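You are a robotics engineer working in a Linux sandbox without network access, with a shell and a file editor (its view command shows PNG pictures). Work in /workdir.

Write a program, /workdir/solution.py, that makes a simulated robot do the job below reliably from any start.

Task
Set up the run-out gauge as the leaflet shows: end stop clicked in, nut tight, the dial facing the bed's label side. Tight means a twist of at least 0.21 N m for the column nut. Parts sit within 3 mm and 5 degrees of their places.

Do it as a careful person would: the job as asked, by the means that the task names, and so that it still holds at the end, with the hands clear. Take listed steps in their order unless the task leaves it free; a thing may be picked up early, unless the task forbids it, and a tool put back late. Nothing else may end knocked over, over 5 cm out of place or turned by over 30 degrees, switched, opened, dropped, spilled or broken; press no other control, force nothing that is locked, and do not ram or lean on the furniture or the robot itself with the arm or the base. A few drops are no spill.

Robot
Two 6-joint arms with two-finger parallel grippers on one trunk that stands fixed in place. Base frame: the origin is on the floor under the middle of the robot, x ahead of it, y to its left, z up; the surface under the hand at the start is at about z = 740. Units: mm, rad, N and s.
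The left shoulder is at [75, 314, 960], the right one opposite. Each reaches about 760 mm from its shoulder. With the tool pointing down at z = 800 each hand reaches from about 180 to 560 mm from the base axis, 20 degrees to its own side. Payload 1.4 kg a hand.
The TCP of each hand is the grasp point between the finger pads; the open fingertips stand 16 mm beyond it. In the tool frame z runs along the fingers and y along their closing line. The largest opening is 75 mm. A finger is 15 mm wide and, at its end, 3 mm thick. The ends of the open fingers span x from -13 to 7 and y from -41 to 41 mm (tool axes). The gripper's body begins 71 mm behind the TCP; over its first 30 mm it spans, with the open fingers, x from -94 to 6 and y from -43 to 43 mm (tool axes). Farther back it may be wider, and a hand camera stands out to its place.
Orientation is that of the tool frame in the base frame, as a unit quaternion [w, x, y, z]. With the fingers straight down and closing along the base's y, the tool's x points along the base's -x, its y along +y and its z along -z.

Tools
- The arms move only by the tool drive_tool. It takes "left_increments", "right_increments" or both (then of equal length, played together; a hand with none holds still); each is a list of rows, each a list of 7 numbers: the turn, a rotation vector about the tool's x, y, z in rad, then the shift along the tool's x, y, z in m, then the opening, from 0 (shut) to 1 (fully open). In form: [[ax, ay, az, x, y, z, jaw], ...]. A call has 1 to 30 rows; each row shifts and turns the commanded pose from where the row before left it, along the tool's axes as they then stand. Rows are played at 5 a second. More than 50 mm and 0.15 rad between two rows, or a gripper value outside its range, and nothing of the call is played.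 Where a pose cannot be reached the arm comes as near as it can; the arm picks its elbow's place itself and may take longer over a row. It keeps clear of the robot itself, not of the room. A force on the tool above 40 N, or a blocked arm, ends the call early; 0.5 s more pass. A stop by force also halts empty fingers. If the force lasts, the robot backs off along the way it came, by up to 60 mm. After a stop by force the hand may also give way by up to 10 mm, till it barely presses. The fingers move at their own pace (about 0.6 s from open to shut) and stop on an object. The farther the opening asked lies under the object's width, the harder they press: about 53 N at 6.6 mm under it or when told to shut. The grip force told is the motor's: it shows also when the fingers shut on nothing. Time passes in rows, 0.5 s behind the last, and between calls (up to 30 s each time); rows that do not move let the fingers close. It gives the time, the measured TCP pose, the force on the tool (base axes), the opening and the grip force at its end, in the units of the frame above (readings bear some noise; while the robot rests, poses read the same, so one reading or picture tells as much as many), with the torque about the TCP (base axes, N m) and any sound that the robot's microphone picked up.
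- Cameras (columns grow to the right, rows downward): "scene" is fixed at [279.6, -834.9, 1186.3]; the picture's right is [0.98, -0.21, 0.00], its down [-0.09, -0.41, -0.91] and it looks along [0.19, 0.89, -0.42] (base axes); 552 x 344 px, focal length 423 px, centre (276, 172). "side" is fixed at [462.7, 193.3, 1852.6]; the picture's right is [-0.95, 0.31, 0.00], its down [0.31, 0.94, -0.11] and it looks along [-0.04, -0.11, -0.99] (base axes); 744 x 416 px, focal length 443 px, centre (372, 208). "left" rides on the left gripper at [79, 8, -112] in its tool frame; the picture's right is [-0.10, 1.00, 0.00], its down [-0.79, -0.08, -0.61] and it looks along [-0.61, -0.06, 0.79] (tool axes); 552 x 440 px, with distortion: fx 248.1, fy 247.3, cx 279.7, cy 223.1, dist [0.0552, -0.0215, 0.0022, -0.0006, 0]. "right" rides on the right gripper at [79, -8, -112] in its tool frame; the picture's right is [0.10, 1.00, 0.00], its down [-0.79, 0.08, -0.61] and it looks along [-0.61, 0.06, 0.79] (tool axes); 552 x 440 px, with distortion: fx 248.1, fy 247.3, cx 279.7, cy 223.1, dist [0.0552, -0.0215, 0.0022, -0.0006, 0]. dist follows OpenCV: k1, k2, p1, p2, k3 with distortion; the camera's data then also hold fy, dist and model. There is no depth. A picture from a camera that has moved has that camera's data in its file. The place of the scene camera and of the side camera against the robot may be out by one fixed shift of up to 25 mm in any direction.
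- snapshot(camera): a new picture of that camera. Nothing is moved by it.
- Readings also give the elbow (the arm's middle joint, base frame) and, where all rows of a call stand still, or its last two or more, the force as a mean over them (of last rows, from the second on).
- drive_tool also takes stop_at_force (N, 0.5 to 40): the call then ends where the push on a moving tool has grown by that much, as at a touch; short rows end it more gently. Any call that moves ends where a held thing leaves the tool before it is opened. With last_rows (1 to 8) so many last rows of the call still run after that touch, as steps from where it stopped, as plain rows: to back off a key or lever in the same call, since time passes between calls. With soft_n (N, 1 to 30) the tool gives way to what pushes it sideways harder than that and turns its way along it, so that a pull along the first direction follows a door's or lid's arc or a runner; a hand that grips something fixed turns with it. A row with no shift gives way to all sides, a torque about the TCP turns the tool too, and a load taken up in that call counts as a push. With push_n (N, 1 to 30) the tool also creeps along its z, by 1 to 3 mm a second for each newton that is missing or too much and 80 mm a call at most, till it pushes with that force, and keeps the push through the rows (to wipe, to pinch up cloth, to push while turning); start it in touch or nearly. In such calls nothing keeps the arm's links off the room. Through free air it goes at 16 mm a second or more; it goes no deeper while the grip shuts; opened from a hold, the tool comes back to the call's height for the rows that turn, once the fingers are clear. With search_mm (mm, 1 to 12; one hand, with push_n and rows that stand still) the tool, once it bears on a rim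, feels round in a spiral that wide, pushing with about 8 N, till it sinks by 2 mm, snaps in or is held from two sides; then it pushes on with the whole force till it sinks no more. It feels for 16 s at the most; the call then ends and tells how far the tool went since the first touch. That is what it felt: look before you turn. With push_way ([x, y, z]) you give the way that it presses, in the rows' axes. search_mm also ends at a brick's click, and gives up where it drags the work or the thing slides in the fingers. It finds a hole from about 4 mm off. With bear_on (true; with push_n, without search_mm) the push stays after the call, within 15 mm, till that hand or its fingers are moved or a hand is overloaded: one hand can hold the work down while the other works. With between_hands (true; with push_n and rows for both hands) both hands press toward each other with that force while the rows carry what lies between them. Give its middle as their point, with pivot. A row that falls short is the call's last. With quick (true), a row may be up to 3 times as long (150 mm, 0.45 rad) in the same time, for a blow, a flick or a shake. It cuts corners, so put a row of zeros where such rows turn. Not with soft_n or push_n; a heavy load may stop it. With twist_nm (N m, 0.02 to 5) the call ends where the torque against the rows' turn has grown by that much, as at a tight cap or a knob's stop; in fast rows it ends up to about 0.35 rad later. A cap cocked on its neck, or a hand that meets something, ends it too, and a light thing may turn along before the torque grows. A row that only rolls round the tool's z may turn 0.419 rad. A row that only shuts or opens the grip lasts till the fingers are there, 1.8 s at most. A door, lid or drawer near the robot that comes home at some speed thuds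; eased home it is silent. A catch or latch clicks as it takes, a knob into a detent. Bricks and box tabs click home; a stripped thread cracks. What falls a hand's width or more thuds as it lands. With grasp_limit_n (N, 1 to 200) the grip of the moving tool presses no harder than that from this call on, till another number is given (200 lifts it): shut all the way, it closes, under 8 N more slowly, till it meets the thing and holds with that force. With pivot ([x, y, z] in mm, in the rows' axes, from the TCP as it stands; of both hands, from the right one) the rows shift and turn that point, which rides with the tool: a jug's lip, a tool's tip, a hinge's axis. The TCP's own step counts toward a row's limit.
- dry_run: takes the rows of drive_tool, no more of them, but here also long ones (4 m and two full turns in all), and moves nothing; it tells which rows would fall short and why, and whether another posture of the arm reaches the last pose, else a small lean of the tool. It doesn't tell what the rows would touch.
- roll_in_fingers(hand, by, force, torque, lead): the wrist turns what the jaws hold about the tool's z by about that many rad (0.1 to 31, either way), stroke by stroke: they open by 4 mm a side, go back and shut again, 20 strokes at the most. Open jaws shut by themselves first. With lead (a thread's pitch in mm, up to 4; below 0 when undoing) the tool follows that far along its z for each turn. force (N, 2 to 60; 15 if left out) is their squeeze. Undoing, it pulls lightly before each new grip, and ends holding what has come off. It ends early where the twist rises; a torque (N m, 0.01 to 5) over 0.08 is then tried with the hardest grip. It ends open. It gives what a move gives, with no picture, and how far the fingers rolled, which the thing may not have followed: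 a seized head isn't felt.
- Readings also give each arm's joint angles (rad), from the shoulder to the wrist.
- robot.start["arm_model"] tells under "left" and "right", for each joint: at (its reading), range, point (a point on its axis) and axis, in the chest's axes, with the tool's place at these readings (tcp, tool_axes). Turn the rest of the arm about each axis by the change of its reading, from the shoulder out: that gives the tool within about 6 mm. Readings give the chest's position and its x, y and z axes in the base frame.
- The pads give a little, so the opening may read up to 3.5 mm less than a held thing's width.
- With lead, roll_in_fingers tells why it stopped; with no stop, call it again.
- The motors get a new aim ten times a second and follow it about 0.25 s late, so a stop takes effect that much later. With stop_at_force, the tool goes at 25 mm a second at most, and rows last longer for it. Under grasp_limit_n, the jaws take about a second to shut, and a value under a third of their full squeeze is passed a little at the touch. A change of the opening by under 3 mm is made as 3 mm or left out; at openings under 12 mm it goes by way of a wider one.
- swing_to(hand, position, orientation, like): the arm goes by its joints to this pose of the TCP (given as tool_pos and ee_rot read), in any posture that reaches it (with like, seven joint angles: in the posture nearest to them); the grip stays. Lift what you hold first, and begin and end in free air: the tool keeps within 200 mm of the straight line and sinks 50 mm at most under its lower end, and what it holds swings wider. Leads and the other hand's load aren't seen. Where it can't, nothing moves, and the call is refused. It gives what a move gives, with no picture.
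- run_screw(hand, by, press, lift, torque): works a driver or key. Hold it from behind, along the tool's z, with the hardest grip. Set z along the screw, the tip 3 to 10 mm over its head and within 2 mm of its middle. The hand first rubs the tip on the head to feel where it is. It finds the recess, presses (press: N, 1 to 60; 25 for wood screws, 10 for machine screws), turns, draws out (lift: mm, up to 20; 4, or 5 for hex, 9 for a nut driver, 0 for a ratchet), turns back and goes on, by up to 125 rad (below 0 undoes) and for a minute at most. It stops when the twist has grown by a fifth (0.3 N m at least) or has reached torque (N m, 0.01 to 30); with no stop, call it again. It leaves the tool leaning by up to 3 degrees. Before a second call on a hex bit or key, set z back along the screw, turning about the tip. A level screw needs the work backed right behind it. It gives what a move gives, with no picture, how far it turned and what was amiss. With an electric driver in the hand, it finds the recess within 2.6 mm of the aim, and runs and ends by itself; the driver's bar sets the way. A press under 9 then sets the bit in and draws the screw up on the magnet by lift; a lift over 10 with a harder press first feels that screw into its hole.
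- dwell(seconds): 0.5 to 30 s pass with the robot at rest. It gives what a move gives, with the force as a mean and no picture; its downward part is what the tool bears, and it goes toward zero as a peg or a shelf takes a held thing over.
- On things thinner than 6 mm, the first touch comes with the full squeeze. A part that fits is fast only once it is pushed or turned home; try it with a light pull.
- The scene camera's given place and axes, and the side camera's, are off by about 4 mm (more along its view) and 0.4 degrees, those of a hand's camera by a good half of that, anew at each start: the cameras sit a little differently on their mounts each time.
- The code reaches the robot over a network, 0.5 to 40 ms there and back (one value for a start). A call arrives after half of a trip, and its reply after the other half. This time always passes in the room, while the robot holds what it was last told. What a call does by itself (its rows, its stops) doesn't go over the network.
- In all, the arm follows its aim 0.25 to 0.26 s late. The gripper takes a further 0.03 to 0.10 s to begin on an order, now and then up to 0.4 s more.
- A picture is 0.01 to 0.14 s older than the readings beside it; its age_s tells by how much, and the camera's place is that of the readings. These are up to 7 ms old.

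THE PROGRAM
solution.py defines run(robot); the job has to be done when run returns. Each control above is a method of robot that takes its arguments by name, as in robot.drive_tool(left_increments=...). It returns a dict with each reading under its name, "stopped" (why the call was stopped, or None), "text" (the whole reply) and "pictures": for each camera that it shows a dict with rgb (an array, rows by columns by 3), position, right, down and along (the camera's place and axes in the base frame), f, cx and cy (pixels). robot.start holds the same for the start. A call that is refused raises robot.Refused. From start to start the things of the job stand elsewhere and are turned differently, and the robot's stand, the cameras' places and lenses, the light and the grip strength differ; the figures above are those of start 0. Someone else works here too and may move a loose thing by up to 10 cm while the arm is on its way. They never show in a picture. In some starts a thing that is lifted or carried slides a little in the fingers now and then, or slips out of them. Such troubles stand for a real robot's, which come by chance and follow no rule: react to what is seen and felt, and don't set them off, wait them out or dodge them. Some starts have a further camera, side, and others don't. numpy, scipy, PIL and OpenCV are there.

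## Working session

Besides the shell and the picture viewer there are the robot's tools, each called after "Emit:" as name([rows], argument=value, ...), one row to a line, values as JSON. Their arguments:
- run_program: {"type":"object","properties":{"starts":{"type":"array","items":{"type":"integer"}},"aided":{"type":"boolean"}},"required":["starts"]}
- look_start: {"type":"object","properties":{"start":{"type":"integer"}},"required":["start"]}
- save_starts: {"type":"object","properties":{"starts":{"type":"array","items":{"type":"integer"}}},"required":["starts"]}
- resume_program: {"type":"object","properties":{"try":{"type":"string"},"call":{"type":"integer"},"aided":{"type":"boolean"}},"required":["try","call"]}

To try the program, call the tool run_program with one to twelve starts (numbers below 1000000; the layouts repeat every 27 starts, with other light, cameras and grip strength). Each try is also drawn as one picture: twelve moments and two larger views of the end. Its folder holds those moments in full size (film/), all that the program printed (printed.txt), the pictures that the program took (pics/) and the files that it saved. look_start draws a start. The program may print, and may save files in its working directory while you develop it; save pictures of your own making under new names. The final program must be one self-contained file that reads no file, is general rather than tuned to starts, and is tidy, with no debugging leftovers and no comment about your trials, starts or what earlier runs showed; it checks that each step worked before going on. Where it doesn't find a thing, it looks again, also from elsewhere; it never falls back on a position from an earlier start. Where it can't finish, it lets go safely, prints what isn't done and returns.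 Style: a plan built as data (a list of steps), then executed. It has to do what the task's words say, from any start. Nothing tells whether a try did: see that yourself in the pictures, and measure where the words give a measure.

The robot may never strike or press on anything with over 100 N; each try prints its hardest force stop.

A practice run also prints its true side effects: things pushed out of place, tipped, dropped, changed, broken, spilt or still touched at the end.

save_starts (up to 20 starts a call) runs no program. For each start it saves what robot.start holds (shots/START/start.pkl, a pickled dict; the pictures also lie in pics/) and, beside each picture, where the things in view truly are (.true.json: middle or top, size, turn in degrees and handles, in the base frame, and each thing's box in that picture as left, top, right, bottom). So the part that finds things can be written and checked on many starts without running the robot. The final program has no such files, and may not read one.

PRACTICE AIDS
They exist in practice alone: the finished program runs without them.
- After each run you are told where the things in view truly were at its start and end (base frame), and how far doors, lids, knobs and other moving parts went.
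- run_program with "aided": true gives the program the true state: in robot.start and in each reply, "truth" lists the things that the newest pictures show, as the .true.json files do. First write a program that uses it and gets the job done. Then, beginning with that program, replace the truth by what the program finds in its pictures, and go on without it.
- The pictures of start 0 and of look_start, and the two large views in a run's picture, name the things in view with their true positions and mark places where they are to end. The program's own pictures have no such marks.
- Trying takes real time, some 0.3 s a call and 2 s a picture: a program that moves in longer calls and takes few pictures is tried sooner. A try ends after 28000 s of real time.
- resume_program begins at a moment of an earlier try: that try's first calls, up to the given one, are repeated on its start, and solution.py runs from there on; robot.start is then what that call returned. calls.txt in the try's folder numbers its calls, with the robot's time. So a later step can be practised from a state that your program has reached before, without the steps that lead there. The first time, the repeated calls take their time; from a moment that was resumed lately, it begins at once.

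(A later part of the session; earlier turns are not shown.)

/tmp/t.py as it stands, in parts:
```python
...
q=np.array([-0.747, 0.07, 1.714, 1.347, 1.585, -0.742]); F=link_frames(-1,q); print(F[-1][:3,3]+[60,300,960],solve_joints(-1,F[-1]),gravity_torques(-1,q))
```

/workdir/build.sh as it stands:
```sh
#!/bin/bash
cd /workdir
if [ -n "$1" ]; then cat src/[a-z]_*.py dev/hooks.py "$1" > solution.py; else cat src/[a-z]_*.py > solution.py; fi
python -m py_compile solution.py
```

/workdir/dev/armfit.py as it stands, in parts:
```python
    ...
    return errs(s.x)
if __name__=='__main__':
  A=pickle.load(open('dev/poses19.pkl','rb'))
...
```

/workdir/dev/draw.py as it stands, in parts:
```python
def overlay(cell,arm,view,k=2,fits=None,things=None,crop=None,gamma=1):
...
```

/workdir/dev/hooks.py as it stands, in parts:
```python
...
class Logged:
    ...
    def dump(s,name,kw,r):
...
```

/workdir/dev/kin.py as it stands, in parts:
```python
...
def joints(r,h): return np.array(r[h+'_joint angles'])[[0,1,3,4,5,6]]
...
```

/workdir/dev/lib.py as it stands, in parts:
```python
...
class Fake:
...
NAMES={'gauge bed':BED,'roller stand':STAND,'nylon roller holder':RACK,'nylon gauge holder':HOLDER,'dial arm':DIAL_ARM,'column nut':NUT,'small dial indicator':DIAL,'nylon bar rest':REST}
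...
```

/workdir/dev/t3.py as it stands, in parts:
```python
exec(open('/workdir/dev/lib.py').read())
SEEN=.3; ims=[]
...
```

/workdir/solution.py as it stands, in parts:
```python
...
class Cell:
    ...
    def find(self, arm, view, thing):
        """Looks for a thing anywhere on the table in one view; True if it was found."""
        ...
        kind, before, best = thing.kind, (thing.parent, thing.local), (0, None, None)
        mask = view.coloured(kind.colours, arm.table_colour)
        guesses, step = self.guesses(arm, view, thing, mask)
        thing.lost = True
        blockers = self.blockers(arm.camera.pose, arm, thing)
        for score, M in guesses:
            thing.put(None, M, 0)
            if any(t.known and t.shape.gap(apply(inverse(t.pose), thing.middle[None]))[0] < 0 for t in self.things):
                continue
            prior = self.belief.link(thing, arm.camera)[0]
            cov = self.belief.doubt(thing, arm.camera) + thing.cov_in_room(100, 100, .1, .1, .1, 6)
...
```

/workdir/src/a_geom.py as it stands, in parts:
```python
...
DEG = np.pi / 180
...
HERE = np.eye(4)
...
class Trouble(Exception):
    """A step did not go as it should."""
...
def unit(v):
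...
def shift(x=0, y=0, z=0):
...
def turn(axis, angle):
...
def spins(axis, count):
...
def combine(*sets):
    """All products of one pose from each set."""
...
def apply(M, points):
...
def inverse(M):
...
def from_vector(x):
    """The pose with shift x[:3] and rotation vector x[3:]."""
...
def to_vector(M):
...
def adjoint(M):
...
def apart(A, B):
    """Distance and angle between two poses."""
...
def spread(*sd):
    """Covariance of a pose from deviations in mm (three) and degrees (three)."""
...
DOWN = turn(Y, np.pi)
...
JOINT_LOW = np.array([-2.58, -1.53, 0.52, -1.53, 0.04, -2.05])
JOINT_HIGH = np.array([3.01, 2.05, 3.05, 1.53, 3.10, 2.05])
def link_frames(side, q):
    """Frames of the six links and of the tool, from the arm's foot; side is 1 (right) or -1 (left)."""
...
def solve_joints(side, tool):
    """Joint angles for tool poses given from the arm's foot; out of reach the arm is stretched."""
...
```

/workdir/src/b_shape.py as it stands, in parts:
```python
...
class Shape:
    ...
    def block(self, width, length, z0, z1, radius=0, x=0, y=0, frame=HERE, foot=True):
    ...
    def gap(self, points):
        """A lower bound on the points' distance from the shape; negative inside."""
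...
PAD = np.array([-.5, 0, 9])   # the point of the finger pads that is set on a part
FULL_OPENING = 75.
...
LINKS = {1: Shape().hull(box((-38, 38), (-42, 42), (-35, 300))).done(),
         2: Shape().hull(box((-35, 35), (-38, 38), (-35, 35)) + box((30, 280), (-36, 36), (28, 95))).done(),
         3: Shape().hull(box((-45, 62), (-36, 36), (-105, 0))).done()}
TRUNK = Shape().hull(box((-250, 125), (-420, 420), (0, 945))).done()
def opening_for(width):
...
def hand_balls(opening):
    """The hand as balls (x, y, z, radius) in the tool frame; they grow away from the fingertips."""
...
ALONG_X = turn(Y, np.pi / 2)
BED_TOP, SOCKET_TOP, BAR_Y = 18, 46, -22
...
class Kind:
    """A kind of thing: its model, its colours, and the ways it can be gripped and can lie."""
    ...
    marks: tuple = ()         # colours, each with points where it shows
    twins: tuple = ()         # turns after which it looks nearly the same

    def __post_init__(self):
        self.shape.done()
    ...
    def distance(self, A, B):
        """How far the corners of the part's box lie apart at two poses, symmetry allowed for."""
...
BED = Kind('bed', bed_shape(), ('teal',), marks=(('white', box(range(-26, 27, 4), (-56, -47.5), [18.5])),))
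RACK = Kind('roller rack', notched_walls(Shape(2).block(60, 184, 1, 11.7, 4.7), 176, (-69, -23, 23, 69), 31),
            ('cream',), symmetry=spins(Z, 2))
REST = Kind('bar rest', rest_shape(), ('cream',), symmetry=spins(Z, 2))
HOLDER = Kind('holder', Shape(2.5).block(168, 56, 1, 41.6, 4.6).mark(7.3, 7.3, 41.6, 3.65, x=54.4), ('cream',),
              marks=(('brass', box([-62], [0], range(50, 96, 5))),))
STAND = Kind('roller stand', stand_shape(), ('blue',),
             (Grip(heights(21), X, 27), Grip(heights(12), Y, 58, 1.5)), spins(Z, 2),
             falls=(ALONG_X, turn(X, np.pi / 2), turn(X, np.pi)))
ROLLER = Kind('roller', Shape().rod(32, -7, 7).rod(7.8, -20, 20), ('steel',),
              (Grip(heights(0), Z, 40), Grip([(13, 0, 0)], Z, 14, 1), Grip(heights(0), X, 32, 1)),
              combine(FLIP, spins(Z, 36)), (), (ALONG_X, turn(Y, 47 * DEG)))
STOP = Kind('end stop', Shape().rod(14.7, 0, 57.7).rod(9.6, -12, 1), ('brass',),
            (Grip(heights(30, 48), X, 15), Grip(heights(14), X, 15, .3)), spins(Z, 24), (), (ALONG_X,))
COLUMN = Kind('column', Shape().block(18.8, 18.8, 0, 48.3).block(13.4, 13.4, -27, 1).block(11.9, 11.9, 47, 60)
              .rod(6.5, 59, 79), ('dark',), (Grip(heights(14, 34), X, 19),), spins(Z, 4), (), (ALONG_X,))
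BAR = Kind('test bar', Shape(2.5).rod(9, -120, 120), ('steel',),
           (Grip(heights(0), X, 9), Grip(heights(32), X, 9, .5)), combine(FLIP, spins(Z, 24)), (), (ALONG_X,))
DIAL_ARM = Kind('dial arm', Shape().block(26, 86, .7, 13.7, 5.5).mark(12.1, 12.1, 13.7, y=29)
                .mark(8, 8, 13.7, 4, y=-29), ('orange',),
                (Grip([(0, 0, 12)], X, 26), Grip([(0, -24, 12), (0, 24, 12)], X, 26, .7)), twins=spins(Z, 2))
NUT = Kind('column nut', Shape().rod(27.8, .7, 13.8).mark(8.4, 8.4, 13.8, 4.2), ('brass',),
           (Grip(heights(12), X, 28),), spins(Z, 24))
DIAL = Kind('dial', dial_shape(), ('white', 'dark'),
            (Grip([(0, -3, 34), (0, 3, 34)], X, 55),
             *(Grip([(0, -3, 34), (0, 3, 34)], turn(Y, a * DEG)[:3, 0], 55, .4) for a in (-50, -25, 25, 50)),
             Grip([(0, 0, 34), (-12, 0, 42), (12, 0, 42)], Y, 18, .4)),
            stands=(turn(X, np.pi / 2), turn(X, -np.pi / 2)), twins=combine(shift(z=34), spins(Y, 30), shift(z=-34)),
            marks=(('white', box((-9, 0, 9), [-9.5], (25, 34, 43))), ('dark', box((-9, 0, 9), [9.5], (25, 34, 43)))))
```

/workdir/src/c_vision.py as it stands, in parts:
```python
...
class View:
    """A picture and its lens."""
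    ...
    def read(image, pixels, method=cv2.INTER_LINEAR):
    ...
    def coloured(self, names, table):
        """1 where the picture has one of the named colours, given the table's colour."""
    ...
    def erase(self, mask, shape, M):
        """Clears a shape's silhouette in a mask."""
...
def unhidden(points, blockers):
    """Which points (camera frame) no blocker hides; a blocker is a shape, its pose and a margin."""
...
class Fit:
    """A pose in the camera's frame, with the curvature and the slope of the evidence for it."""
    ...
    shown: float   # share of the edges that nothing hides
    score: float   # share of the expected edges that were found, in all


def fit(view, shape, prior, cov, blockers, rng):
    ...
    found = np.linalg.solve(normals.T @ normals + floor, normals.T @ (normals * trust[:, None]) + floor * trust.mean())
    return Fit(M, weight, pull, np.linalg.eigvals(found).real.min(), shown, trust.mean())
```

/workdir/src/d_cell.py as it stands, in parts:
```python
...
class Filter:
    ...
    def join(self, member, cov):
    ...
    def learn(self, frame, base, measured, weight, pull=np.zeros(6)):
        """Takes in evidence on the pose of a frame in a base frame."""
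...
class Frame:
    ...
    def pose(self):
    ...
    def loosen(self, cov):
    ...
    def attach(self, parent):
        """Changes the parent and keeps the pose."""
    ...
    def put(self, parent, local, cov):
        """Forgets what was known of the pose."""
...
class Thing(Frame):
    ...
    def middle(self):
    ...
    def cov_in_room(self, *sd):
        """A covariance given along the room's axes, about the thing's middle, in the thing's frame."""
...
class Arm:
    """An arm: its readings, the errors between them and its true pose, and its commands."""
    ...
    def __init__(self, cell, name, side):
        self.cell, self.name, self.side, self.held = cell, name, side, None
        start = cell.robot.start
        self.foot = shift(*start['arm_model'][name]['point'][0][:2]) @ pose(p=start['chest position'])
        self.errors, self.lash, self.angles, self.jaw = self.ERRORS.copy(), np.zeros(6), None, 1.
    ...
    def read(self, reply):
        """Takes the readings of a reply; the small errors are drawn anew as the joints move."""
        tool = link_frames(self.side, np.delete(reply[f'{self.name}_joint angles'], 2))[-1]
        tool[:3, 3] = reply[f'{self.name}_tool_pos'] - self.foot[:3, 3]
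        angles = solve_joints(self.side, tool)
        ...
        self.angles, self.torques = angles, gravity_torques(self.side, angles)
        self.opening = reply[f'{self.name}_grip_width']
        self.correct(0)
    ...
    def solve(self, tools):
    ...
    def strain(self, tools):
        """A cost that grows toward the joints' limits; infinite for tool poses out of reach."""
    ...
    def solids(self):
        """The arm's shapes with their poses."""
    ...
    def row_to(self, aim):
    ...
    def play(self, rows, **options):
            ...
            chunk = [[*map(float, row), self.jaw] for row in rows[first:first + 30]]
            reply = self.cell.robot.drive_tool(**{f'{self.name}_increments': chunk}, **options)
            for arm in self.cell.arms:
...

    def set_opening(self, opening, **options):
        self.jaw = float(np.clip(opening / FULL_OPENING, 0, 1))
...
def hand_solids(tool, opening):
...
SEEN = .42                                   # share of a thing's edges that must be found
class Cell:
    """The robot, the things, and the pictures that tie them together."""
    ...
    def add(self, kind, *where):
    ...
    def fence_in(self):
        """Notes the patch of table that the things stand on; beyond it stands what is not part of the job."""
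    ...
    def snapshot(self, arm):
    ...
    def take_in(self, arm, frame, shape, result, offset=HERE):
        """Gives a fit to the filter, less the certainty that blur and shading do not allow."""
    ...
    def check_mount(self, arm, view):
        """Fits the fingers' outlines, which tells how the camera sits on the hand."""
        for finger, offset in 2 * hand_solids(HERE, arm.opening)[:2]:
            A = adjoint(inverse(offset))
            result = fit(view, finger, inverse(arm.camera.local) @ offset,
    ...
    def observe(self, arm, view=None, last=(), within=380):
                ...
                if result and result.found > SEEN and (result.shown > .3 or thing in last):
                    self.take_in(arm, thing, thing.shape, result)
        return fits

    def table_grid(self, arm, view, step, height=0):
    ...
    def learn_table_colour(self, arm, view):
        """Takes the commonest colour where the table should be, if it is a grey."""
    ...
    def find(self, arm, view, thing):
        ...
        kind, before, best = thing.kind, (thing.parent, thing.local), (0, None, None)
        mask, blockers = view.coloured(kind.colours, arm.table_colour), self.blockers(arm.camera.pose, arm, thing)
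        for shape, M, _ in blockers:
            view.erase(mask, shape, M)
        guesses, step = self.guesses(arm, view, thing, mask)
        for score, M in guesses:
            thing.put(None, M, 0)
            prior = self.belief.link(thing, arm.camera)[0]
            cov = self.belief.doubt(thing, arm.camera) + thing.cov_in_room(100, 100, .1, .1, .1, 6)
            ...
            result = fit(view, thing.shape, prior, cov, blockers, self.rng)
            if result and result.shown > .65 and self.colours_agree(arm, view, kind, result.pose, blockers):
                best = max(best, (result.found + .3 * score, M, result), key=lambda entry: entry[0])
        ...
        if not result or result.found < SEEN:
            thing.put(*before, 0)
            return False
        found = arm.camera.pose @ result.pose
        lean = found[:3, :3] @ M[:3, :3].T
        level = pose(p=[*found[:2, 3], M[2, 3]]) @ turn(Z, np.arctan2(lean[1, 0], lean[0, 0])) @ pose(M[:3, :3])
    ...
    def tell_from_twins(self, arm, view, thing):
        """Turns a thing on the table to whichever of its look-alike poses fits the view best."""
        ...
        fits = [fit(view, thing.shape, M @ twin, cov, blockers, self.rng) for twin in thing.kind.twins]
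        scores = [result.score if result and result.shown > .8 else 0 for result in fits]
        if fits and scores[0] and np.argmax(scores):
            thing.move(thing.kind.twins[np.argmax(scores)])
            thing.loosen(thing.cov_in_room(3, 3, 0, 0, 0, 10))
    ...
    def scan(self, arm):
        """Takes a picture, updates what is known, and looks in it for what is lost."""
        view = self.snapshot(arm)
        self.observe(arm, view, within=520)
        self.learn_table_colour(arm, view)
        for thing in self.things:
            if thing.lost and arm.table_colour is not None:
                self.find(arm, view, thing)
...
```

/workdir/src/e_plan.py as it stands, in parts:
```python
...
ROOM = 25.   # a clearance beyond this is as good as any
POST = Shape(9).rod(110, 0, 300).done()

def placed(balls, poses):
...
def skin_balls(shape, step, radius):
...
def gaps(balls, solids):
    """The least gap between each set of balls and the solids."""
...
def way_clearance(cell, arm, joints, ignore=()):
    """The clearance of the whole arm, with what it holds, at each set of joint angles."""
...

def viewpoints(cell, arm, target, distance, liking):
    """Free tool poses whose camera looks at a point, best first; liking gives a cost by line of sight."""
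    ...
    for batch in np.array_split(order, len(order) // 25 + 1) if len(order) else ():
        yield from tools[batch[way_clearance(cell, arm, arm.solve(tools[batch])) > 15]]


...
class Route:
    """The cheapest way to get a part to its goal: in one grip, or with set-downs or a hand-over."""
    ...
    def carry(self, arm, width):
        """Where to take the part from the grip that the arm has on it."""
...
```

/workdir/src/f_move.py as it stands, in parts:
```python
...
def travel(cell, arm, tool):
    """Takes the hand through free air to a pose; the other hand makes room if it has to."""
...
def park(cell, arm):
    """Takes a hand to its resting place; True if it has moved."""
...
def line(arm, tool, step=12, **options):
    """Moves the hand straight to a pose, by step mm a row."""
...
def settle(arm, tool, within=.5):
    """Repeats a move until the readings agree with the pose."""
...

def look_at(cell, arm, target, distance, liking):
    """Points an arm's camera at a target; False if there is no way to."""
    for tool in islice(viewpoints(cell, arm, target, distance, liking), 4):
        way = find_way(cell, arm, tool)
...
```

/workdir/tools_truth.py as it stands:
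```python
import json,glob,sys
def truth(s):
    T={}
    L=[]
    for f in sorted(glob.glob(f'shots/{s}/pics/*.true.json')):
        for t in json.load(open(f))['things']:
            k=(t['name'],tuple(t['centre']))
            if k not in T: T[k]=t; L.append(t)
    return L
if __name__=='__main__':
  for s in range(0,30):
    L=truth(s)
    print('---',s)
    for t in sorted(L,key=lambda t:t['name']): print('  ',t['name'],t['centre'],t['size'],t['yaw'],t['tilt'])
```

View /workdir/v/t.png

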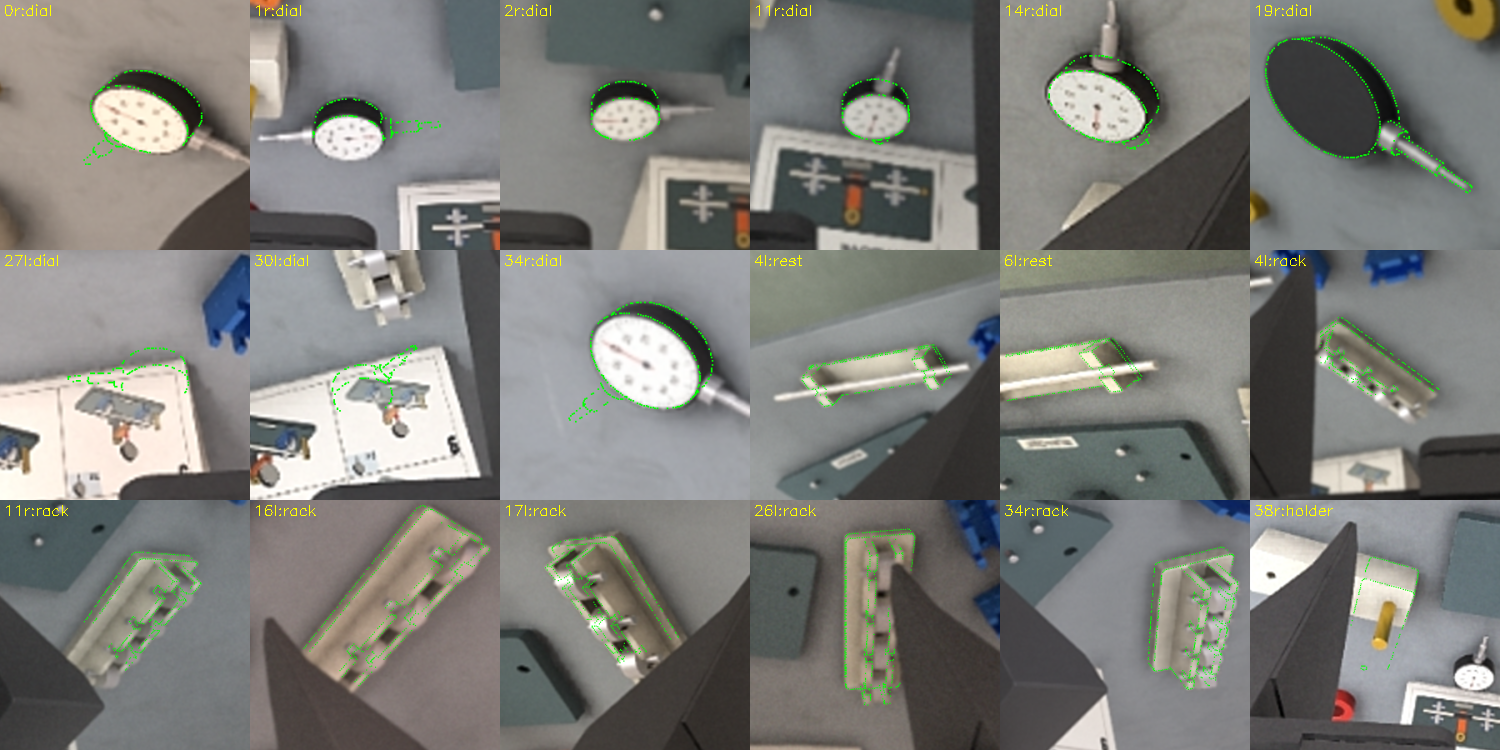

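```bash
cd /workdir; python - <<'E'
p='src/b_shape.py'; s=open(p).read()
s=s.replace("""    twins: tuple = ()         # turns after which it looks nearly the same
""","""    twins: tuple = ()         # turns after which it looks nearly the same
    telltale: tuple = ()      # two corners of the box in which those looks differ
""")
s=s.replace("""X, 26, .7)), twins=spins(Z, 2))""","""X, 26, .7)),
                twins=spins(Z, 2), telltale=((-8, -37, 0), (8, 37, 15)))""")
s=s.replace("""            stands=(turn(X, np.pi / 2), turn(X, -np.pi / 2)), twins=combine(shift(z=34), spins(Y, 30), shift(z=-34)),
""","""            stands=(turn(X, np.pi / 2), turn(X, -np.pi / 2)),
            twins=combine(shift(z=34), spins(Y, 36), shift(z=-34)), telltale=((-8, -8, -40), (8, 8, 6)),
""")
open(p,'w').write(s)

p='src/c_vision.py'; s=open(p).read()
s=s.replace("""    score: float   # share of the expected edges that were found, in all
""","""    points: np.ndarray
    trust: np.ndarray

    def evidence(self, low, high):
        \"\"\"How much the edges within a box speak for this pose.\"\"\"
        return (self.trust - .15)[((self.points > low) & (self.points < high)).all(1)].sum()
""")
s=s.replace("shown, trust.mean())","shown, points, trust)")
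open(p,'w').write(s)

p='src/d_cell.py'; s=open(p).read()
s=s.replace("""        scores = [result.score if result and result.shown > .8 else 0 for result in fits]
        if fits and scores[0] and np.argmax(scores):
""","""        scores = [result.evidence(*thing.kind.telltale) if result else 0 for result in fits]
        if fits and max(scores) > 1.3 * max(scores[0], 0) + 1:
""")
s=s.replace("""        mask, blockers = view.coloured(kind.colours, arm.table_colour), self.blockers(arm.camera.pose, arm, thing)
        for shape, M, _ in blockers:
            view.erase(mask, shape, M)
        guesses, step = self.guesses(arm, view, thing, mask)
        for score, M in guesses:
            thing.put(None, M, 0)
""","""        mask = view.coloured(kind.colours, arm.table_colour)
        for shape, M, _ in self.blockers(arm.camera.pose, arm, thing):
            view.erase(mask, shape, M)
        guesses, step = self.guesses(arm, view, thing, mask)
        thing.lost = False
        for score, M in guesses:
            thing.put(None, M, 0)
            blockers = self.blockers(arm.camera.pose, arm, thing)
""")
s=s.replace("""            if result and result.shown > .65 and""","""            if result and result.shown > .55 and""")
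s=s.replace("""            thing.put(*before, 0)
            return False
""","""            thing.put(*before, 0)
            thing.lost = True
            return False
""")
s=s.replace("""        self.take_in(arm, thing, thing.shape, result)
        thing.lost = False
""","""        self.take_in(arm, thing, thing.shape, result)
""")
s=s.replace("""        view = self.snapshot(arm)
        self.observe(arm, view, within=520)
        self.learn_table_colour(arm, view)
""","""        view = self.snapshot(arm)
        self.check_mount(arm, view)
        self.observe(arm, view, within=520)
        self.learn_table_colour(arm, view)
""")
s=s.replace("""        for finger, offset in 2 * hand_solids(HERE, arm.opening)[:2]:
""","""        for finger, offset in 2 * hand_solids(HERE, arm.opening)[:2] if arm.opening > 20 and not arm.held else ():
""")
open(p,'w').write(s)
E
cat > src/g_job.py <<'E'


# -------------------------------------------------------------------------------------------- the job

@dataclass(eq=False)
class Step:
    """One part of the leaflet: its name, its kind, what it goes on and where, and how it is seated."""
    name: str
    kind: Kind
    base: str
    goal: np.ndarray
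    depth: float   # how far over its seat the part is free
    seat: str = 'set'


PLAN = [
    Step('stand by the stop', STAND, 'bed', shift(-75, BAR_Y, BED_TOP), 10),
    Step('other stand', STAND, 'bed', shift(75, BAR_Y, BED_TOP), 10),
    Step('first roller', ROLLER, 'stand by the stop', shift(0, 16.5, 35) @ ALONG_X, 22),
    Step('second roller', ROLLER, 'stand by the stop', shift(0, -16.5, 35) @ ALONG_X, 22),
    Step('third roller', ROLLER, 'other stand', shift(0, 16.5, 35) @ ALONG_X, 22),
    Step('fourth roller', ROLLER, 'other stand', shift(0, -16.5, 35) @ ALONG_X, 22),
    Step('end stop', STOP, 'bed', shift(-128.5, BAR_Y, BED_TOP), 12, 'click'),
    Step('column', COLUMN, 'bed', shift(0, 36, SOCKET_TOP), 27),
    Step('test bar', BAR, 'bed', shift(-.5, BAR_Y, 65.2) @ ALONG_X, 16, 'slide'),
    Step('dial arm', DIAL_ARM, 'column', shift(0, -29, 48.5), 31),
    Step('nut', NUT, 'column', shift(z=62.5), 17, 'screw'),
    Step('dial', DIAL, 'dial arm', shift(0, -29, 14), 38),
]
SURVEY = ((300, 380, 0, 0), (470, 340, 0, 10), (470, 120, -15, 10), (310, 130, -20, 0))   # x, y, heading, tilt
LOOSE = (BED, RACK, HOLDER, REST, STAND, STAND, DIAL, DIAL_ARM, NUT)
STORED = ((HOLDER, COLUMN, shift(z=42)), (HOLDER, STOP, shift(-62, 0, 42)), (REST, BAR, shift(z=24.5) @ ALONG_X),
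          *((RACK, ROLLER, shift(0, y, 35) @ ALONG_X) for y in (-69, -23, 23, 69)))


class Job:
    def __init__(self, robot):
        self.cell = cell = Cell(robot)
        stores = {kind: cell.add(kind) for kind in LOOSE}
        for store, kind, where in STORED:
            cell.add(kind, stores[store], where, spread(.5, .5, 2 if kind is BAR else .5, 1, 1, 2))
        self.built = {'bed': stores[BED]}

    # ------------------------------------------------------------------------------------- looking

    def survey(self):
        """Finds all things and learns the arms' errors on the way."""
        cell = self.cell
        for arm in cell.arms:
            cell.check_mount(arm, View(cell.robot.start['pictures'][arm.name]))
            arm.set_opening(24)
        for arm in cell.arms:
            park(cell, cell.other(arm))
            for x, y, heading, tilt in SURVEY:
                attitude = turn(Z, -arm.side * heading * DEG) @ turn(Y, -tilt * DEG) @ DOWN
                travel(cell, arm, shift(x, -arm.side * y, 965) @ attitude)
                cell.scan(arm)
        for thing in cell.things:
            if thing.lost:
                self.search(thing)
        cell.belief.cov *= 4
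        cell.fence_in()

    def search(self, thing):
        raise Trouble(f'the {thing.kind.name} is not to be found')

    def nearest_arm(self, point):
        return min((arm for arm in self.cell.arms if not arm.held), key=lambda arm: np.linalg.norm(point - arm.foot[:3, 3]))

    def inspect(self, thing):
        """Has a close look at a loose thing."""
        cell, arm = self.cell, self.nearest_arm(thing.middle)
        park(cell, cell.other(arm))
        if look_at(cell, arm, thing.middle, 190 + thing.shape.radius / 2, from_above):
            view = self.sight(arm, thing)
            cell.tell_from_twins(arm, view, thing)

    def sight(self, arm, thing):
        """Makes sure that a thing is where it is believed to be."""
        view = self.cell.snapshot(arm)
        thing.loosen(thing.cov_in_room(.7, .7, 0, 0, 0, 1))
        result = self.cell.observe(arm, view, [thing])[thing]
        if not result or result.found < SEEN:
            raise Trouble(f'the {thing.kind.name} is not where it was')
        return view

    def watch(self, arm, target, solids):
        """Sends the other hand to look at a target from the side; returns the arms whose cameras show it."""
        cell, other = self.cell, self.cell.other(arm)
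        own = unit(target - arm.camera.pose[:3, 3])
        blockers = [(shape, pose(p=-target) @ M, 3) for shape, M in arm.solids() + solids]
        blockers += [(t.shape, pose(p=-target) @ t.pose, 0) for t in cell.things
                     if t.known and t.shape.gap(apply(inverse(t.pose), target[None]))[0] > 12]

        def liking(sights):
            hidden = ~unhidden(-200 * sights, blockers)
            return 2.5 * (sights @ own) ** 2 + 4 * (sights[:, 2] + .55) ** 2 + 10 * hidden

        return [arm, other] if look_at(cell, other, target, 175, liking, solids) else [arm]

    # ------------------------------------------------------------------------------------ handling

    def pick(self, thing, move, lift):
        """Grips a thing and lifts it straight up."""
        cell, arm = self.cell, move.arm
        park(cell, cell.other(arm))
        arm.set_opening(opening_for(move.width))
        approach(cell, arm, thing.pose @ move.tool)
        cell.check_mount(arm, self.sight(arm, thing))
        for back in (30, 12):
            settle(arm, thing.pose @ move.tool @ shift(z=-back), 1.5)
            cell.observe(arm, last=[thing])
        settle(arm, thing.pose @ move.tool, .7)
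        cell.observe(arm, last=[thing])
        settle(arm, thing.pose @ move.tool, .7)
        self.grip(arm, thing, move)
        line(arm, shift(z=lift) @ arm.pose, 6, free=False)
        self.check_hold(arm)

    def grip(self, arm, thing, move):
        arm.set_opening(0)
        if not move.width - 5 < arm.opening < move.width + 2.5:
            raise Trouble(f'the fingers shut to {arm.opening:.0f} mm on the {thing.kind.name}')
        thing.attach(arm)
        arm.held, arm.width, thing.fitted = thing, move.width, False
        thing.loosen(arm.cov_of_held(.5, 1.5, .5, 3, 1.5, 3))
        self.cell.belief.learn(thing, arm, inverse(move.tool), np.linalg.inv(arm.cov_of_held(30, .4, 30, 1.5, 60, 1.5)))

    def check_hold(self, arm):
        """Sees how the thing now sits in the fingers."""
        thing = arm.held
        thing.loosen(arm.cov_of_held(1, .1, 1, .3, 3, .3))
        result = self.cell.observe(arm, last=[thing])[thing]
        if not result or result.found < SEEN:
            raise Trouble(f'the {thing.kind.name} has slipped')

    def let_go(self, arm, base):
        """Opens the fingers and backs off."""
        thing = arm.held
        arm.relax()
        thing.attach(base)
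        arm.held = None
        arm.set_opening(opening_for(arm.width))
        thing.loosen(thing.cov_in_room(.7, .7, 1, 1.5, 1.5, 1.5))
        line(arm, arm.pose @ shift(z=-35), 8)

    def fetch(self, step, goal):
        """Gets the step's part into a hand, in a grip that can fit it; returns that move."""
        cell = self.cell
        thing = min((t for t in cell.things if t.kind is step.kind and not t.fitted), key=lambda t: t.middle[0])
        if not isinstance(thing.parent, Arm) and step.kind.twins is not Kind.twins:
            self.inspect(thing)
        for _ in range(8):
            route = Route(cell, thing, goal, step.depth)
            if not isinstance(thing.parent, Arm):
                move = route.pick()
                if not np.isfinite(move.cost):
                    raise Trouble(f'no hand can grip the {thing.kind.name}')
                self.pick(thing, move, step.depth + 15 if thing.parent else 25)
            move = route.carry(thing.parent, thing.parent.width)
            if not np.isfinite(move.cost):
                raise Trouble(f'the {thing.kind.name} cannot be brought to its place')
            if move.what == 'fit':
                return move
            raise Trouble(move.what)

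    def align(self, arm, eyes, base, goal, height):
        """Steers the held part by sight to a height over its goal."""
        thing = arm.held
        for _ in range(6):
            for eye in eyes:
                self.cell.observe(eye, last=[base, thing])
            wanted = shift(z=height) @ base.pose @ goal
            miss = thing.pose[:3, 3] - wanted[:3, 3]
            if np.hypot(*miss[:2]) < .35 and abs(miss[2]) < 1.5 and apart(thing.pose, wanted)[1] < .6 * DEG:
                break
            settle(arm, wanted @ inverse(thing.local), .4)

    def height(self, thing, base, goal):
        return thing.pose[2, 3] - (base.pose @ goal)[2, 3]

    def fit(self, step, move):
        cell, arm, thing, base = self.cell, move.arm, move.arm.held, self.built[step.base]
        goal = inverse(base.pose) @ move.place

        def tool(height):
            return shift(z=height) @ base.pose @ goal @ inverse(thing.local)

        park(cell, cell.other(arm))
        travel(cell, arm, tool(step.depth + 14))
        self.check_hold(arm)
        joint = move.place[:3, 3] + 8 * Z
        room = hand_solids(tool(0), FULL_OPENING) + hand_solids(tool(0) @ shift(z=-40), FULL_OPENING)
        eyes = self.watch(arm, joint, room)
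        self.align(arm, eyes, base, goal, step.depth + 4)
        for height in np.r_[np.arange(step.depth - 3, 0, -6), -3]:
            reply = line(arm, tool(height), 3, free=False)
            note(step.name, height, self.height(thing, base, goal), reply[f'{arm.name}_contact_force'], reply.get('sound'))
        for eye in eyes:
            cell.observe(eye, last=[base, thing])
        note('seated', to_vector(inverse(base.pose @ goal) @ thing.pose) / [1, 1, 1, DEG, DEG, DEG])
        self.let_go(arm, base)
        for eye in eyes:
            cell.observe(eye, last=[base, thing])
        note('released', to_vector(inverse(base.pose @ goal) @ thing.pose) / [1, 1, 1, DEG, DEG, DEG])
        thing.move(inverse(inverse(step.goal) @ goal))
        thing.fitted, self.built[step.name] = True, thing

    def do(self, step):
        self.fit(step, self.fetch(step, self.built[step.base].pose @ step.goal))
E
cat >> src/f_move.py <<'E'


def approach(cell, arm, grip):
    """Takes the open hand to a place behind a grip, from which its camera sees the thing."""
    tools = np.array([shift(z=up) @ grip @ shift(z=-back) for up, back in ((10, 60), (25, 40), (0, 45), (0, 30))])
    for tool in tools[np.isfinite(arm.strain(tools))]:
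        if way_clearance(cell, arm, arm.solve(tool[None]))[0] > 6:
            return travel(cell, arm, tool)
    travel(cell, arm, tools[-1])
E
python - <<'E'
p='/workdir/src/f_move.py'; s=open(p).read()
s=s.replace("def look_at(cell, arm, target, distance, liking):","def look_at(cell, arm, target, distance, liking, keep_off=()):").replace("viewpoints(cell, arm, target, distance, liking), 4)","viewpoints(cell, arm, target, distance, liking, keep_off), 4)")
open(p,'w').write(s)
p='/workdir/src/e_plan.py'; s=open(p).read()
s=s.replace("def viewpoints(cell, arm, target, distance, liking):","def viewpoints(cell, arm, target, distance, liking, keep_off):")
s=s.replace("""        yield from tools[batch[way_clearance(cell, arm, arm.solve(tools[batch])) > 15]]
""","""        room = gaps(placed(hand_balls(round(arm.opening)), tools[batch]), keep_off)
        yield from tools[batch[np.minimum(room, way_clearance(cell, arm, arm.solve(tools[batch]))) > 18]]
""")
open(p,'w').write(s)
p='/workdir/src/d_cell.py'; s=open(p).read()
s=s.replace("""        self.cell, self.name, self.side, self.held = cell, name, side, None
""","""        self.cell, self.name, self.side = cell, name, side
        self.held, self.width = None, 0   # the thing in the fingers and its width between them
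""")
s=s.replace("""    def set_opening(self""","""    def relax(self):
        \"\"\"Takes the load off whatever the hand presses on.\"\"\"
        return self.play([self.row_to(self.angles)])

    def cov_of_held(self, *sd):
        \"\"\"A covariance given along the tool's axes, about the pads, in the frame of the held thing.\"\"\"
        A = adjoint(inverse(self.held.local) @ pose(p=PAD))
        return A @ spread(*sd) @ A.T

    def set_opening(self""")
open(p,'w').write(s)
E
cat >> dev/hooks.py <<'E'
class Pk(pickle.Pickler):
    def persistent_id(s,o):
        if isinstance(o,Logged): return 'robot'
        if isinstance(o,Kind): return 'K'+o.name
        if isinstance(o,Step): return 'P'+o.name
        if isinstance(o,Shape):
            for k in KINDS:
                if k.shape is o: return 'S'+k.name
class Un(pickle.Unpickler):
    def persistent_load(s,i):
        if i=='robot': return s.robot
        if i[0]=='P': return [p for p in PLAN if p.name==i[1:]][0]
        k=[k for k in KINDS if k.name==i[1:]][0]
        return k if i[0]=='K' else k.shape
    def find_class(s,m,n): return globals()[n] if n in('Job','Cell','Arm','Thing','Frame','Filter','Move') else super().find_class(m,n)
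KINDS=[BED,RACK,REST,HOLDER,STAND,ROLLER,STOP,COLUMN,BAR,DIAL_ARM,NUT,DIAL]
import types, sys
_m=types.ModuleType('solmod'); sys.modules['solmod']=_m
for _c in (Job,Cell,Arm,Thing,Frame,Filter,Move): _c.__module__='solmod'; setattr(_m,_c.__name__,_c)
NOTE=open('notes.txt','w'); R=[None]; T0=time.time()
def fmt(a):
    if isinstance(a,(float,np.floating)): return '%.2f'%a
    if isinstance(a,(list,np.ndarray)) and len(a) and isinstance(a[0],(float,np.floating)): return '['+' '.join('%.1f'%x for x in a)+']'
    return str(a)
def note(*a): print('%4d'%(R[0].n if R[0] else 0),*map(fmt,a),file=NOTE,flush=True)
def save_state(job,tag):
    Pk(open('state_%s.pkl'%tag,'wb')).dump(job); note('== state',tag,'call',R[0].n+R[0].base,'real %.0fs'%(time.time()-T0))
    open('state_%s.call'%tag,'w').write(str(R[0].n+R[0].base))
def load_state(robot,path):
    u=Un(open(path,'rb')); u.robot=robot; robot.base=int(open(path.replace('.pkl','.call')).read()); return u.load()
os.makedirs('ov',exist_ok=True)
_observe=Cell.observe
def observe(self,arm,view=None,last=(),within=380):
    view=view or self.snapshot(arm); before={t:inverse(arm.camera.pose)@t.pose for t in last}
    fits=_observe(self,arm,view,last,within)
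    cv2.imwrite('ov/%04d.jpg'%R[0].n,overlay(self,arm,view,2,fits),[cv2.IMWRITE_JPEG_QUALITY,88])
    note('   see',arm.name[0],' '.join('%s %s'%(t.kind.name.split()[-1],'%.2f/%.2f d%.1f'%(fits[t].found,fits[t].shown,t.kind.distance(before[t],fits[t].pose)) if fits.get(t) else 'none') for t in last))
    return fits
Cell.observe=observe
_pick=Job.pick
def pick(self,thing,move,*a):
    note('pick',thing.kind.name,move.arm.name,'cost',move.cost,'tilt %.0f'%(np.arccos(-(thing.pose@move.tool)[2,2])/DEG),'w',move.width,'at',thing.middle); _pick(self,thing,move,*a)
    note('held, off plan',to_vector(move.tool@thing.local)/[1,1,1,DEG,DEG,DEG],'opening',move.arm.opening)
Job.pick=pick
def begin(robot):
    robot=R[0]=Logged(robot); robot.base=0; return robot
E
cat > dev/r1.py <<'E'
def run(robot):
    robot=begin(robot); job=Job(robot)
    try:
        job.survey(); save_state(job,0)
        for i,step in enumerate(PLAN[:8]):
            job.do(step); save_state(job,i+1)
    except Exception:
        note(traceback.format_exc()); print(traceback.format_exc()[-300:])
E
./build.sh dev/r1.py; export OMP_NUM_THREADS=1; (python dev/t1.py $(seq 0 19) > v/a.txt & python dev/t1.py $(seq 20 39) > v/b.txt; wait); cat v/a.txt v/b.txt | grep -E '^(dial|roller rack)'
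```

```text
dial 12 [0.37 0.4  0.47 0.62] [('0r', 0.41, 'turn20'), ('19r', 0.52, 'turn174')]
dial arm 15 [0.53 0.63 0.83 0.86] []
roller rack 13 [0.34 0.38 0.48 0.55] [('6l', 0.39, 'FALSE[513. 217.]'), ('11r', 0.42, 'FALSE[562. 277.]'), ('16l', 0.36, 'FALSE[420. 330.]'), ('17l', 0.36, 'FALSE[440. 146.]'), ('19l', 0.35, 'FALSE[510. 162.]')]
roller rack 13 [0.32 0.39 0.47 0.56] [('26l', 0.4, 'FALSE[474. 191.]'), ('29r', 0.44, 'FALSE[568. 117.]'), ('30l', 0.72, 'FALSE[478. 307.]'), ('34r', 0.46, 'FALSE[589. 268.]')]
dial 13 [0.39 0.45 0.5  0.58] [('27l', 0.35, 'FALSE[737. 221.]'), ('27r', 0.47, 'turn28'), ('28r', 0.47, 'turn28'), ('30l', 0.39, 'FALSE[679. 333.]')]
dial arm 23 [0.54 0.66 0.77 0.86] []
```

Emit:
run_program(starts=[3])

```text
start 3: the program ran to its end; ended at 3 s after 2 calls; force stops 0; side effects: none; picture: runs/012_start3/film.png
truly, at the start (base frame, mm): gauge bed middle [443.0, 79.0, 763.0], turned -81.0 degrees; roller stand middle [481.0, 448.0, 760.0], turned -8.0 degrees; roller stand middle [293.0, 236.0, 760.0], turned -113.0 degrees; steel roller middle [412.0, 282.0, 775.0], turned -81.0 degrees; steel roller middle [458.0, 290.0, 775.0], turned -81.0 degrees; steel roller middle [503.0, 297.0, 775.0], turned -81.0 degrees; steel roller middle [548.0, 305.0, 775.0], turned -81.0 degrees; square column middle [546.0, -205.0, 808.0], turned -70.0 degrees; test bar middle [306.0, 61.0, 764.0], turned -85.0 degrees; dial arm middle [354.0, -113.0, 747.0], turned -175.0 degrees; small dial indicator middle [416.0, -209.0, 749.0], turned -116.0 degrees; brass end stop middle [525.0, -146.0, 805.0], turned -70.0 degrees; column nut middle [300.0, -125.0, 747.0], turned 82.0 degrees; nylon bar rest middle [306.0,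 61.0, 753.0], turned -85.0 degrees; nylon roller holder middle [480.0, 293.0, 760.0], turned -81.0 degrees; nylon gauge holder middle [546.0, -205.0, 761.0], turned -70.0 degrees
truly, at the end (base frame, mm): gauge bed middle [443.0, 79.0, 763.0], turned -81.0 degrees; roller stand middle [481.0, 448.0, 760.0], turned -8.0 degrees; roller stand middle [293.0, 236.0, 760.0], turned -113.0 degrees; steel roller middle [412.0, 282.0, 775.0], turned -81.0 degrees; steel roller middle [458.0, 290.0, 775.0], turned -81.0 degrees; steel roller middle [503.0, 297.0, 775.0], turned -81.0 degrees; steel roller middle [548.0, 305.0, 775.0], turned -81.0 degrees; square column middle [546.0, -205.0, 808.0], turned -70.0 degrees; test bar middle [306.0, 61.0, 764.0], turned -85.0 degrees; dial arm middle [354.0, -113.0, 747.0], turned -175.0 degrees; small dial indicator middle [416.0, -209.0, 749.0], turned -116.0 degrees; brass end stop middle [525.0, -146.0, 805.0], turned -70.0 degrees; column nut middle [300.0, -125.0, 747.0], turned 82.0 degrees; nylon bar rest middle [306.0, 61.0, 753.0], turned -85.0 degrees; nylon roller holder middle [480.0, 293.0, 760.0], turned -81.0 degrees; nylon gauge holder middle [546.0, -205.0, 761.0], turned -70.0 degrees
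, line 1459, in survey
    travel(cell, arm, shift(x, -arm.side * y, 965) @ attitude)
    ~~~~~~^^^^^^^^^^^^^^^^^^^^^^^^^^^^^^^^^^^^^^^^^^^^^^^^^^^^
  File "solution.py", line 1349, in travel
    raise Trouble(f'no free way for the {arm.name} hand')
<run_path>.Trouble: no free way for the left hand
```

```bash
cd /workdir
cat > dev/sim.py <<'E'
exec(open('/workdir/dev/lib.py').read())
import traceback
VERB='-v' in sys.argv
def note(*a):
    if VERB: print(*a)
class Sim:
    class Refused(Exception): pass
    def __init__(s,n):
        s.start=Fake(n).start; s.n=0; s.t=0; s.side={'left':-1,'right':1}; s.r={k:v for k,v in s.start.items() if k!='pictures'}; s.block={'left':0,'right':0}
        s.foot={h:shift(*s.start['arm_model'][h]['point'][0][:2])@pose(p=s.start['chest position']) for h in s.side}
        s.cmd={h:link_frames(s.side[h],np.delete(s.start[h+'_joint angles'],2))[-1] for h in s.side}; s.q={h:np.delete(s.start[h+'_joint angles'],2) for h in s.side}
    def drive_tool(s,**kw):
        s.n+=1; r=s.r=dict(s.r); r['stopped']=None; r['text']=''
        for h in s.side:
            for row in kw.get(h+'_increments',()):
                assert np.linalg.norm(row[3:6])<=.05 and np.linalg.norm(row[:3])<=.15,row
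                s.cmd[h]=s.cmd[h]@from_vector(np.r_[np.array(row[3:6])*1000,row[:3]]); q=solve_joints(s.side[h],s.cmd[h]); s.t+=.2
                assert apart(link_frames(s.side[h],q)[-1],s.cmd[h])[0]<1 and (q>JOINT_LOW-.05).all() and (q<JOINT_HIGH+.05).all(),q
                s.q[h]=q+np.clip(s.q[h]-q,-Arm.FRICTION,Arm.FRICTION)
                if row[6]*75>s.block[h]: s.block[h]=0
                r[h+'_grip_width']=max(row[6]*75,s.block[h])
            r[h+'_joint angles']=np.insert(s.q[h],2,0); r[h+'_tool_pos']=(s.foot[h]@link_frames(s.side[h],s.q[h])[-1])[:3,3]
        s.t+=.5
        return r
good=Fit(HERE,0,0,.9,.9,0,0)
Cell.snapshot=lambda s,arm:None
Cell.check_mount=Cell.tell_from_twins=lambda *a:None
Cell.observe=lambda s,arm,view=None,last=(),within=0:{t:good for t in s.things}
Cell.scan=lambda s,arm:None
_g=Job.grip
def g(s,arm,thing,move): s.cell.robot.block[arm.name]=move.width; _g(s,arm,thing,move)
Job.grip=g
def layout(n):
    T={}
    for m in (n%27,n%27+27):
        if m<40:
            for t in truth(m):
                if t['name'] in NAMES and not any(u['name']==t['name'] and np.linalg.norm(np.subtract(u['centre'],t['centre']))<30 for u in T.values()): T[len(T)]=t
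        break
    return list(T.values())
def place(job,n):
    T=truth(n)
    for th in job.cell.things:
        if th.parent: continue
        c=[t for t in T if NAMES.get(t['name']) is th.kind]
        if not c:
            kids={RACK:'steel roller',HOLDER:'square column',REST:'test bar'}.get(th.kind); c=[t for t in T if t['name']==kids]
            if not c or (th.kind is RACK and len(c)<4): raise KeyError(th.kind.name)
            c=[{**c[0],'centre':np.mean([t['centre'] for t in c],0)}]
        else: T.remove(c[0])
        M=shift(*c[0]['centre'][:2])@turn(Z,c[0]['yaw']*DEG)
        th.put(None,M@shift(y=-12)@DIAL.stands[1]@(turn(Z,np.pi) if n%27 in(19,22) else HERE) if th.kind is DIAL else M@th.kind.stands[0],0); th.lost=False
if __name__=='__main__':
  for n in [int(a) for a in sys.argv[1:] if a[0]!='-']:
    t0=time.time(); job=Job(Sim(n)); bad=[]
    try: place(job,n)
    except KeyError as e: print(n,'no truth for',e); continue
    try:
        job.survey()
        for step in PLAN: bad=step.name; job.do(step)
        bad='ok'
    except Trouble as e: bad=f'{bad}: {e} '+str([f'{f.name}' for f in traceback.extract_tb(e.__traceback__)][2:])
    print(n,bad,'calls',job.cell.robot.n,'robot %.0fs real %.0fs'%(job.cell.robot.t,time.time()-t0),flush=True)
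E
cat > /tmp/d.py <<'E'
import sys; sys.argv=sys.argv[:1]; __name__='x'
exec(open('/workdir/dev/sim.py').read())
job=Job(Sim(3)); cell=job.cell
for arm in cell.arms: print(arm.pose[:3,3],way_clearance(cell,arm,arm.joints[None]), park(cell,arm))
arm=cell.arms[0]; M=shift(300,380,965)@DOWN; print(arm.strain(M),way_clearance(cell,arm,arm.solve(M[None])))
E
export OMP_NUM_THREADS=1; python /tmp/d.py
```

```text
[ 280.6   182.08 1015.36] [-43.69] False
[269.84 -39.7  983.06] [13.98] False
0.3384749226353533 [-43.91]
```

```bash
cd /workdir; cat >> /tmp/d.py <<'E'
print([a.foot[:3,3] for a in cell.arms], cell.arms[0].joints, cell.arms[0].frames[2][:3,3])
frames=[arm.base@F for F in link_frames(arm.side,arm.joints[None])]
for nm,b in (('hand',placed(hand_balls(75),frames[-1])),('l2',placed(skin_balls(LINKS[2],40,8),frames[2])),('l3',placed(skin_balls(LINKS[3],40,8),frames[3]))):
    print(nm,[gaps(b,[s]) for s in [(TRUNK,HERE)]+[(POST,a.foot) for a in cell.arms]+cell.other(arm).solids()])
E
export OMP_NUM_THREADS=1; python /tmp/d.py | tail -4; python - <<'E'
import pickle
for n in (0,1,3,7):
    s=pickle.load(open(f'/workdir/shots/{n}/start.pkl','rb')); print(s['chest position'],s['arm_model']['left']['point'][:2])
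E
```

```text
[array([ 60.1, 300.2, 960.1]), array([  60.1, -299.8,  960.1])] [0.42 0.08 1.6  1.47 1.58 0.42] [  98.    283.09 1223.22]
hand [array([25.]), array([25.]), array([25.]), array([25.]), array([25.]), array([25.]), array([25.]), array([25.]), array([25.]), array([25.])]
l2 [array([25.]), array([-43.69]), array([25.]), array([25.]), array([25.]), array([25.]), array([25.]), array([25.]), array([25.]), array([25.])]
l3 [array([25.]), array([25.]), array([25.]), array([25.]), array([25.]), array([25.]), array([25.]), array([25.]), array([25.]), array([25.])]
[0.0, 0.0, 960.0] [[60.0, 300.0, -40.9], [74.7, 313.6, 0.0]]
[-0.1, 0.2, 960.1] [[60.0, 300.0, -40.9], [77.1, 310.3, 0.0]]
[0.1, 0.2, 960.1] [[60.0, 300.0, -40.9], [78.2, 291.8, 0.0]]
[-0.1, 0.2, 960.2] [[60.0, 300.0, -40.9], [76.9, 310.7, 0.0]]
```

```bash
cd /workdir; sed -i 's/POST = Shape(9).rod(110, 0, 300).done()/POST = Shape(9).rod(110, 0, 150).done()/' src/e_plan.py; export OMP_NUM_THREADS=1; (python dev/sim.py 0 1 2 3 4 5 6 > v/a.txt 2>&1 & python dev/sim.py 7 8 9 10 11 12 13 > v/b.txt 2>&1; wait); cat v/a.txt v/b.txt
```

```text
0 dial: hand over ['fetch'] calls 228 robot 366s real 14s
1 dial: no hand can grip the dial ['fetch'] calls 218 robot 349s real 12s
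2 other stand: set down ['fetch'] calls 37 robot 58s real 1s
3 ok calls 239 robot 382s real 8s
4 dial: hand over ['fetch'] calls 227 robot 368s real 12s
5 dial arm: set down ['fetch'] calls 188 robot 310s real 8s
6 dial arm: set down ['fetch'] calls 184 robot 282s real 7s
7 ok calls 239 robot 387s real 8s
8 dial: set down ['fetch'] calls 225 robot 357s real 11s
9 dial: no hand can grip the dial ['fetch'] calls 220 robot 357s real 12s
10 dial arm: no hand can grip the dial arm ['fetch'] calls 180 robot 284s real 8s
11 dial: hand over ['fetch'] calls 225 robot 352s real 11s
12 nut: set down ['fetch'] calls 208 robot 342s real 7s
13 dial arm: no hand can grip the dial arm ['fetch'] calls 179 robot 288s real 7s
```

```bash
cd /workdir; ./build.sh dev/r1.py
```

```text
(no output)
```

Emit:
run_program(starts=[3])

```text
start 3: the program ran to its end; ended at 31 s after 20 calls; force stops 0; side effects: none; picture: runs/013_start3/film.png
truly, at the start (base frame, mm): gauge bed middle [443.0, 79.0, 763.0], turned -81.0 degrees; roller stand middle [481.0, 448.0, 760.0], turned -8.0 degrees; roller stand middle [293.0, 236.0, 760.0], turned -113.0 degrees; steel roller middle [412.0, 282.0, 775.0], turned -81.0 degrees; steel roller middle [458.0, 290.0, 775.0], turned -81.0 degrees; steel roller middle [503.0, 297.0, 775.0], turned -81.0 degrees; steel roller middle [548.0, 305.0, 775.0], turned -81.0 degrees; square column middle [546.0, -205.0, 808.0], turned -70.0 degrees; test bar middle [306.0, 61.0, 764.0], turned -85.0 degrees; dial arm middle [354.0, -113.0, 747.0], turned -175.0 degrees; small dial indicator middle [416.0, -209.0, 749.0], turned -116.0 degrees; brass end stop middle [525.0, -146.0, 805.0], turned -70.0 degrees; column nut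 middle [300.0, -125.0, 747.0], turned 82.0 degrees; nylon bar rest middle [306.0, 61.0, 753.0], turned -85.0 degrees; nylon roller holder middle [480.0, 293.0, 760.0], turned -81.0 degrees; nylon gauge holder middle [546.0, -205.0, 761.0], turned -70.0 degrees
truly, at the end (base frame, mm): gauge bed middle [443.0, 79.0, 763.0], turned -81.0 degrees; roller stand middle [481.0, 448.0, 760.0], turned -8.0 degrees; roller stand middle [293.0, 236.0, 760.0], turned -113.0 degrees; steel roller middle [412.0, 282.0, 775.0], turned -81.0 degrees; steel roller middle [458.0, 290.0, 775.0], turned -81.0 degrees; steel roller middle [503.0, 297.0, 775.0], turned -81.0 degrees; steel roller middle [548.0, 305.0, 775.0], turned -81.0 degrees; square column middle [546.0, -205.0, 808.0], turned -70.0 degrees; test bar middle [306.0, 61.0, 764.0], turned -85.0 degrees; dial arm middle [354.0, -113.0, 747.0], turned -175.0 degrees; small dial indicator middle [416.0, -209.0, 749.0], turned -116.0 degrees; brass end stop middle [525.0, -146.0, 805.0], turned -70.0 degrees; column nut middle [300.0, -125.0, 747.0], turned 82.0 degrees; nylon bar rest middle [306.0, 61.0, 753.0], turned -85.0 degrees; nylon roller holder middle [480.0, 293.0, 760.0], turned -81.0 degrees; nylon gauge holder middle [546.0, -205.0, 761.0], turned -70.0 degrees
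job.survey(); save_state(job,0)
    ~~~~~~~~~~^^
  File "solution.py", line 1463, in survey
    self.search(thing)
    ~~~~~~~~~~~^^^^^^^
  File "solution.py", line 1468, in search
    raise Trouble(f'the {thing.kind.name} is not to be found')
<run_path>.Trouble: the roller stand is not to be found
```

```bash
cd /workdir; head -90 runs/013*/notes.txt | cut -c1-170
```

```text
   5    see l 
   7    see l 
   9    see l 
  11    see l 
  14    see r 
  16    see r 
  18    see r 
  20    see r 
  20 Traceback (most recent call last):
  File "solution.py", line 1683, in run
    job.survey(); save_state(job,0)
    ~~~~~~~~~~^^
  File "solution.py", line 1463, in survey
    self.search(thing)
    ~~~~~~~~~~~^^^^^^^
  File "solution.py", line 1468, in search
    raise Trouble(f'the {thing.kind.name} is not to be found')
<run_path>.Trouble: the roller stand is not to be found
```

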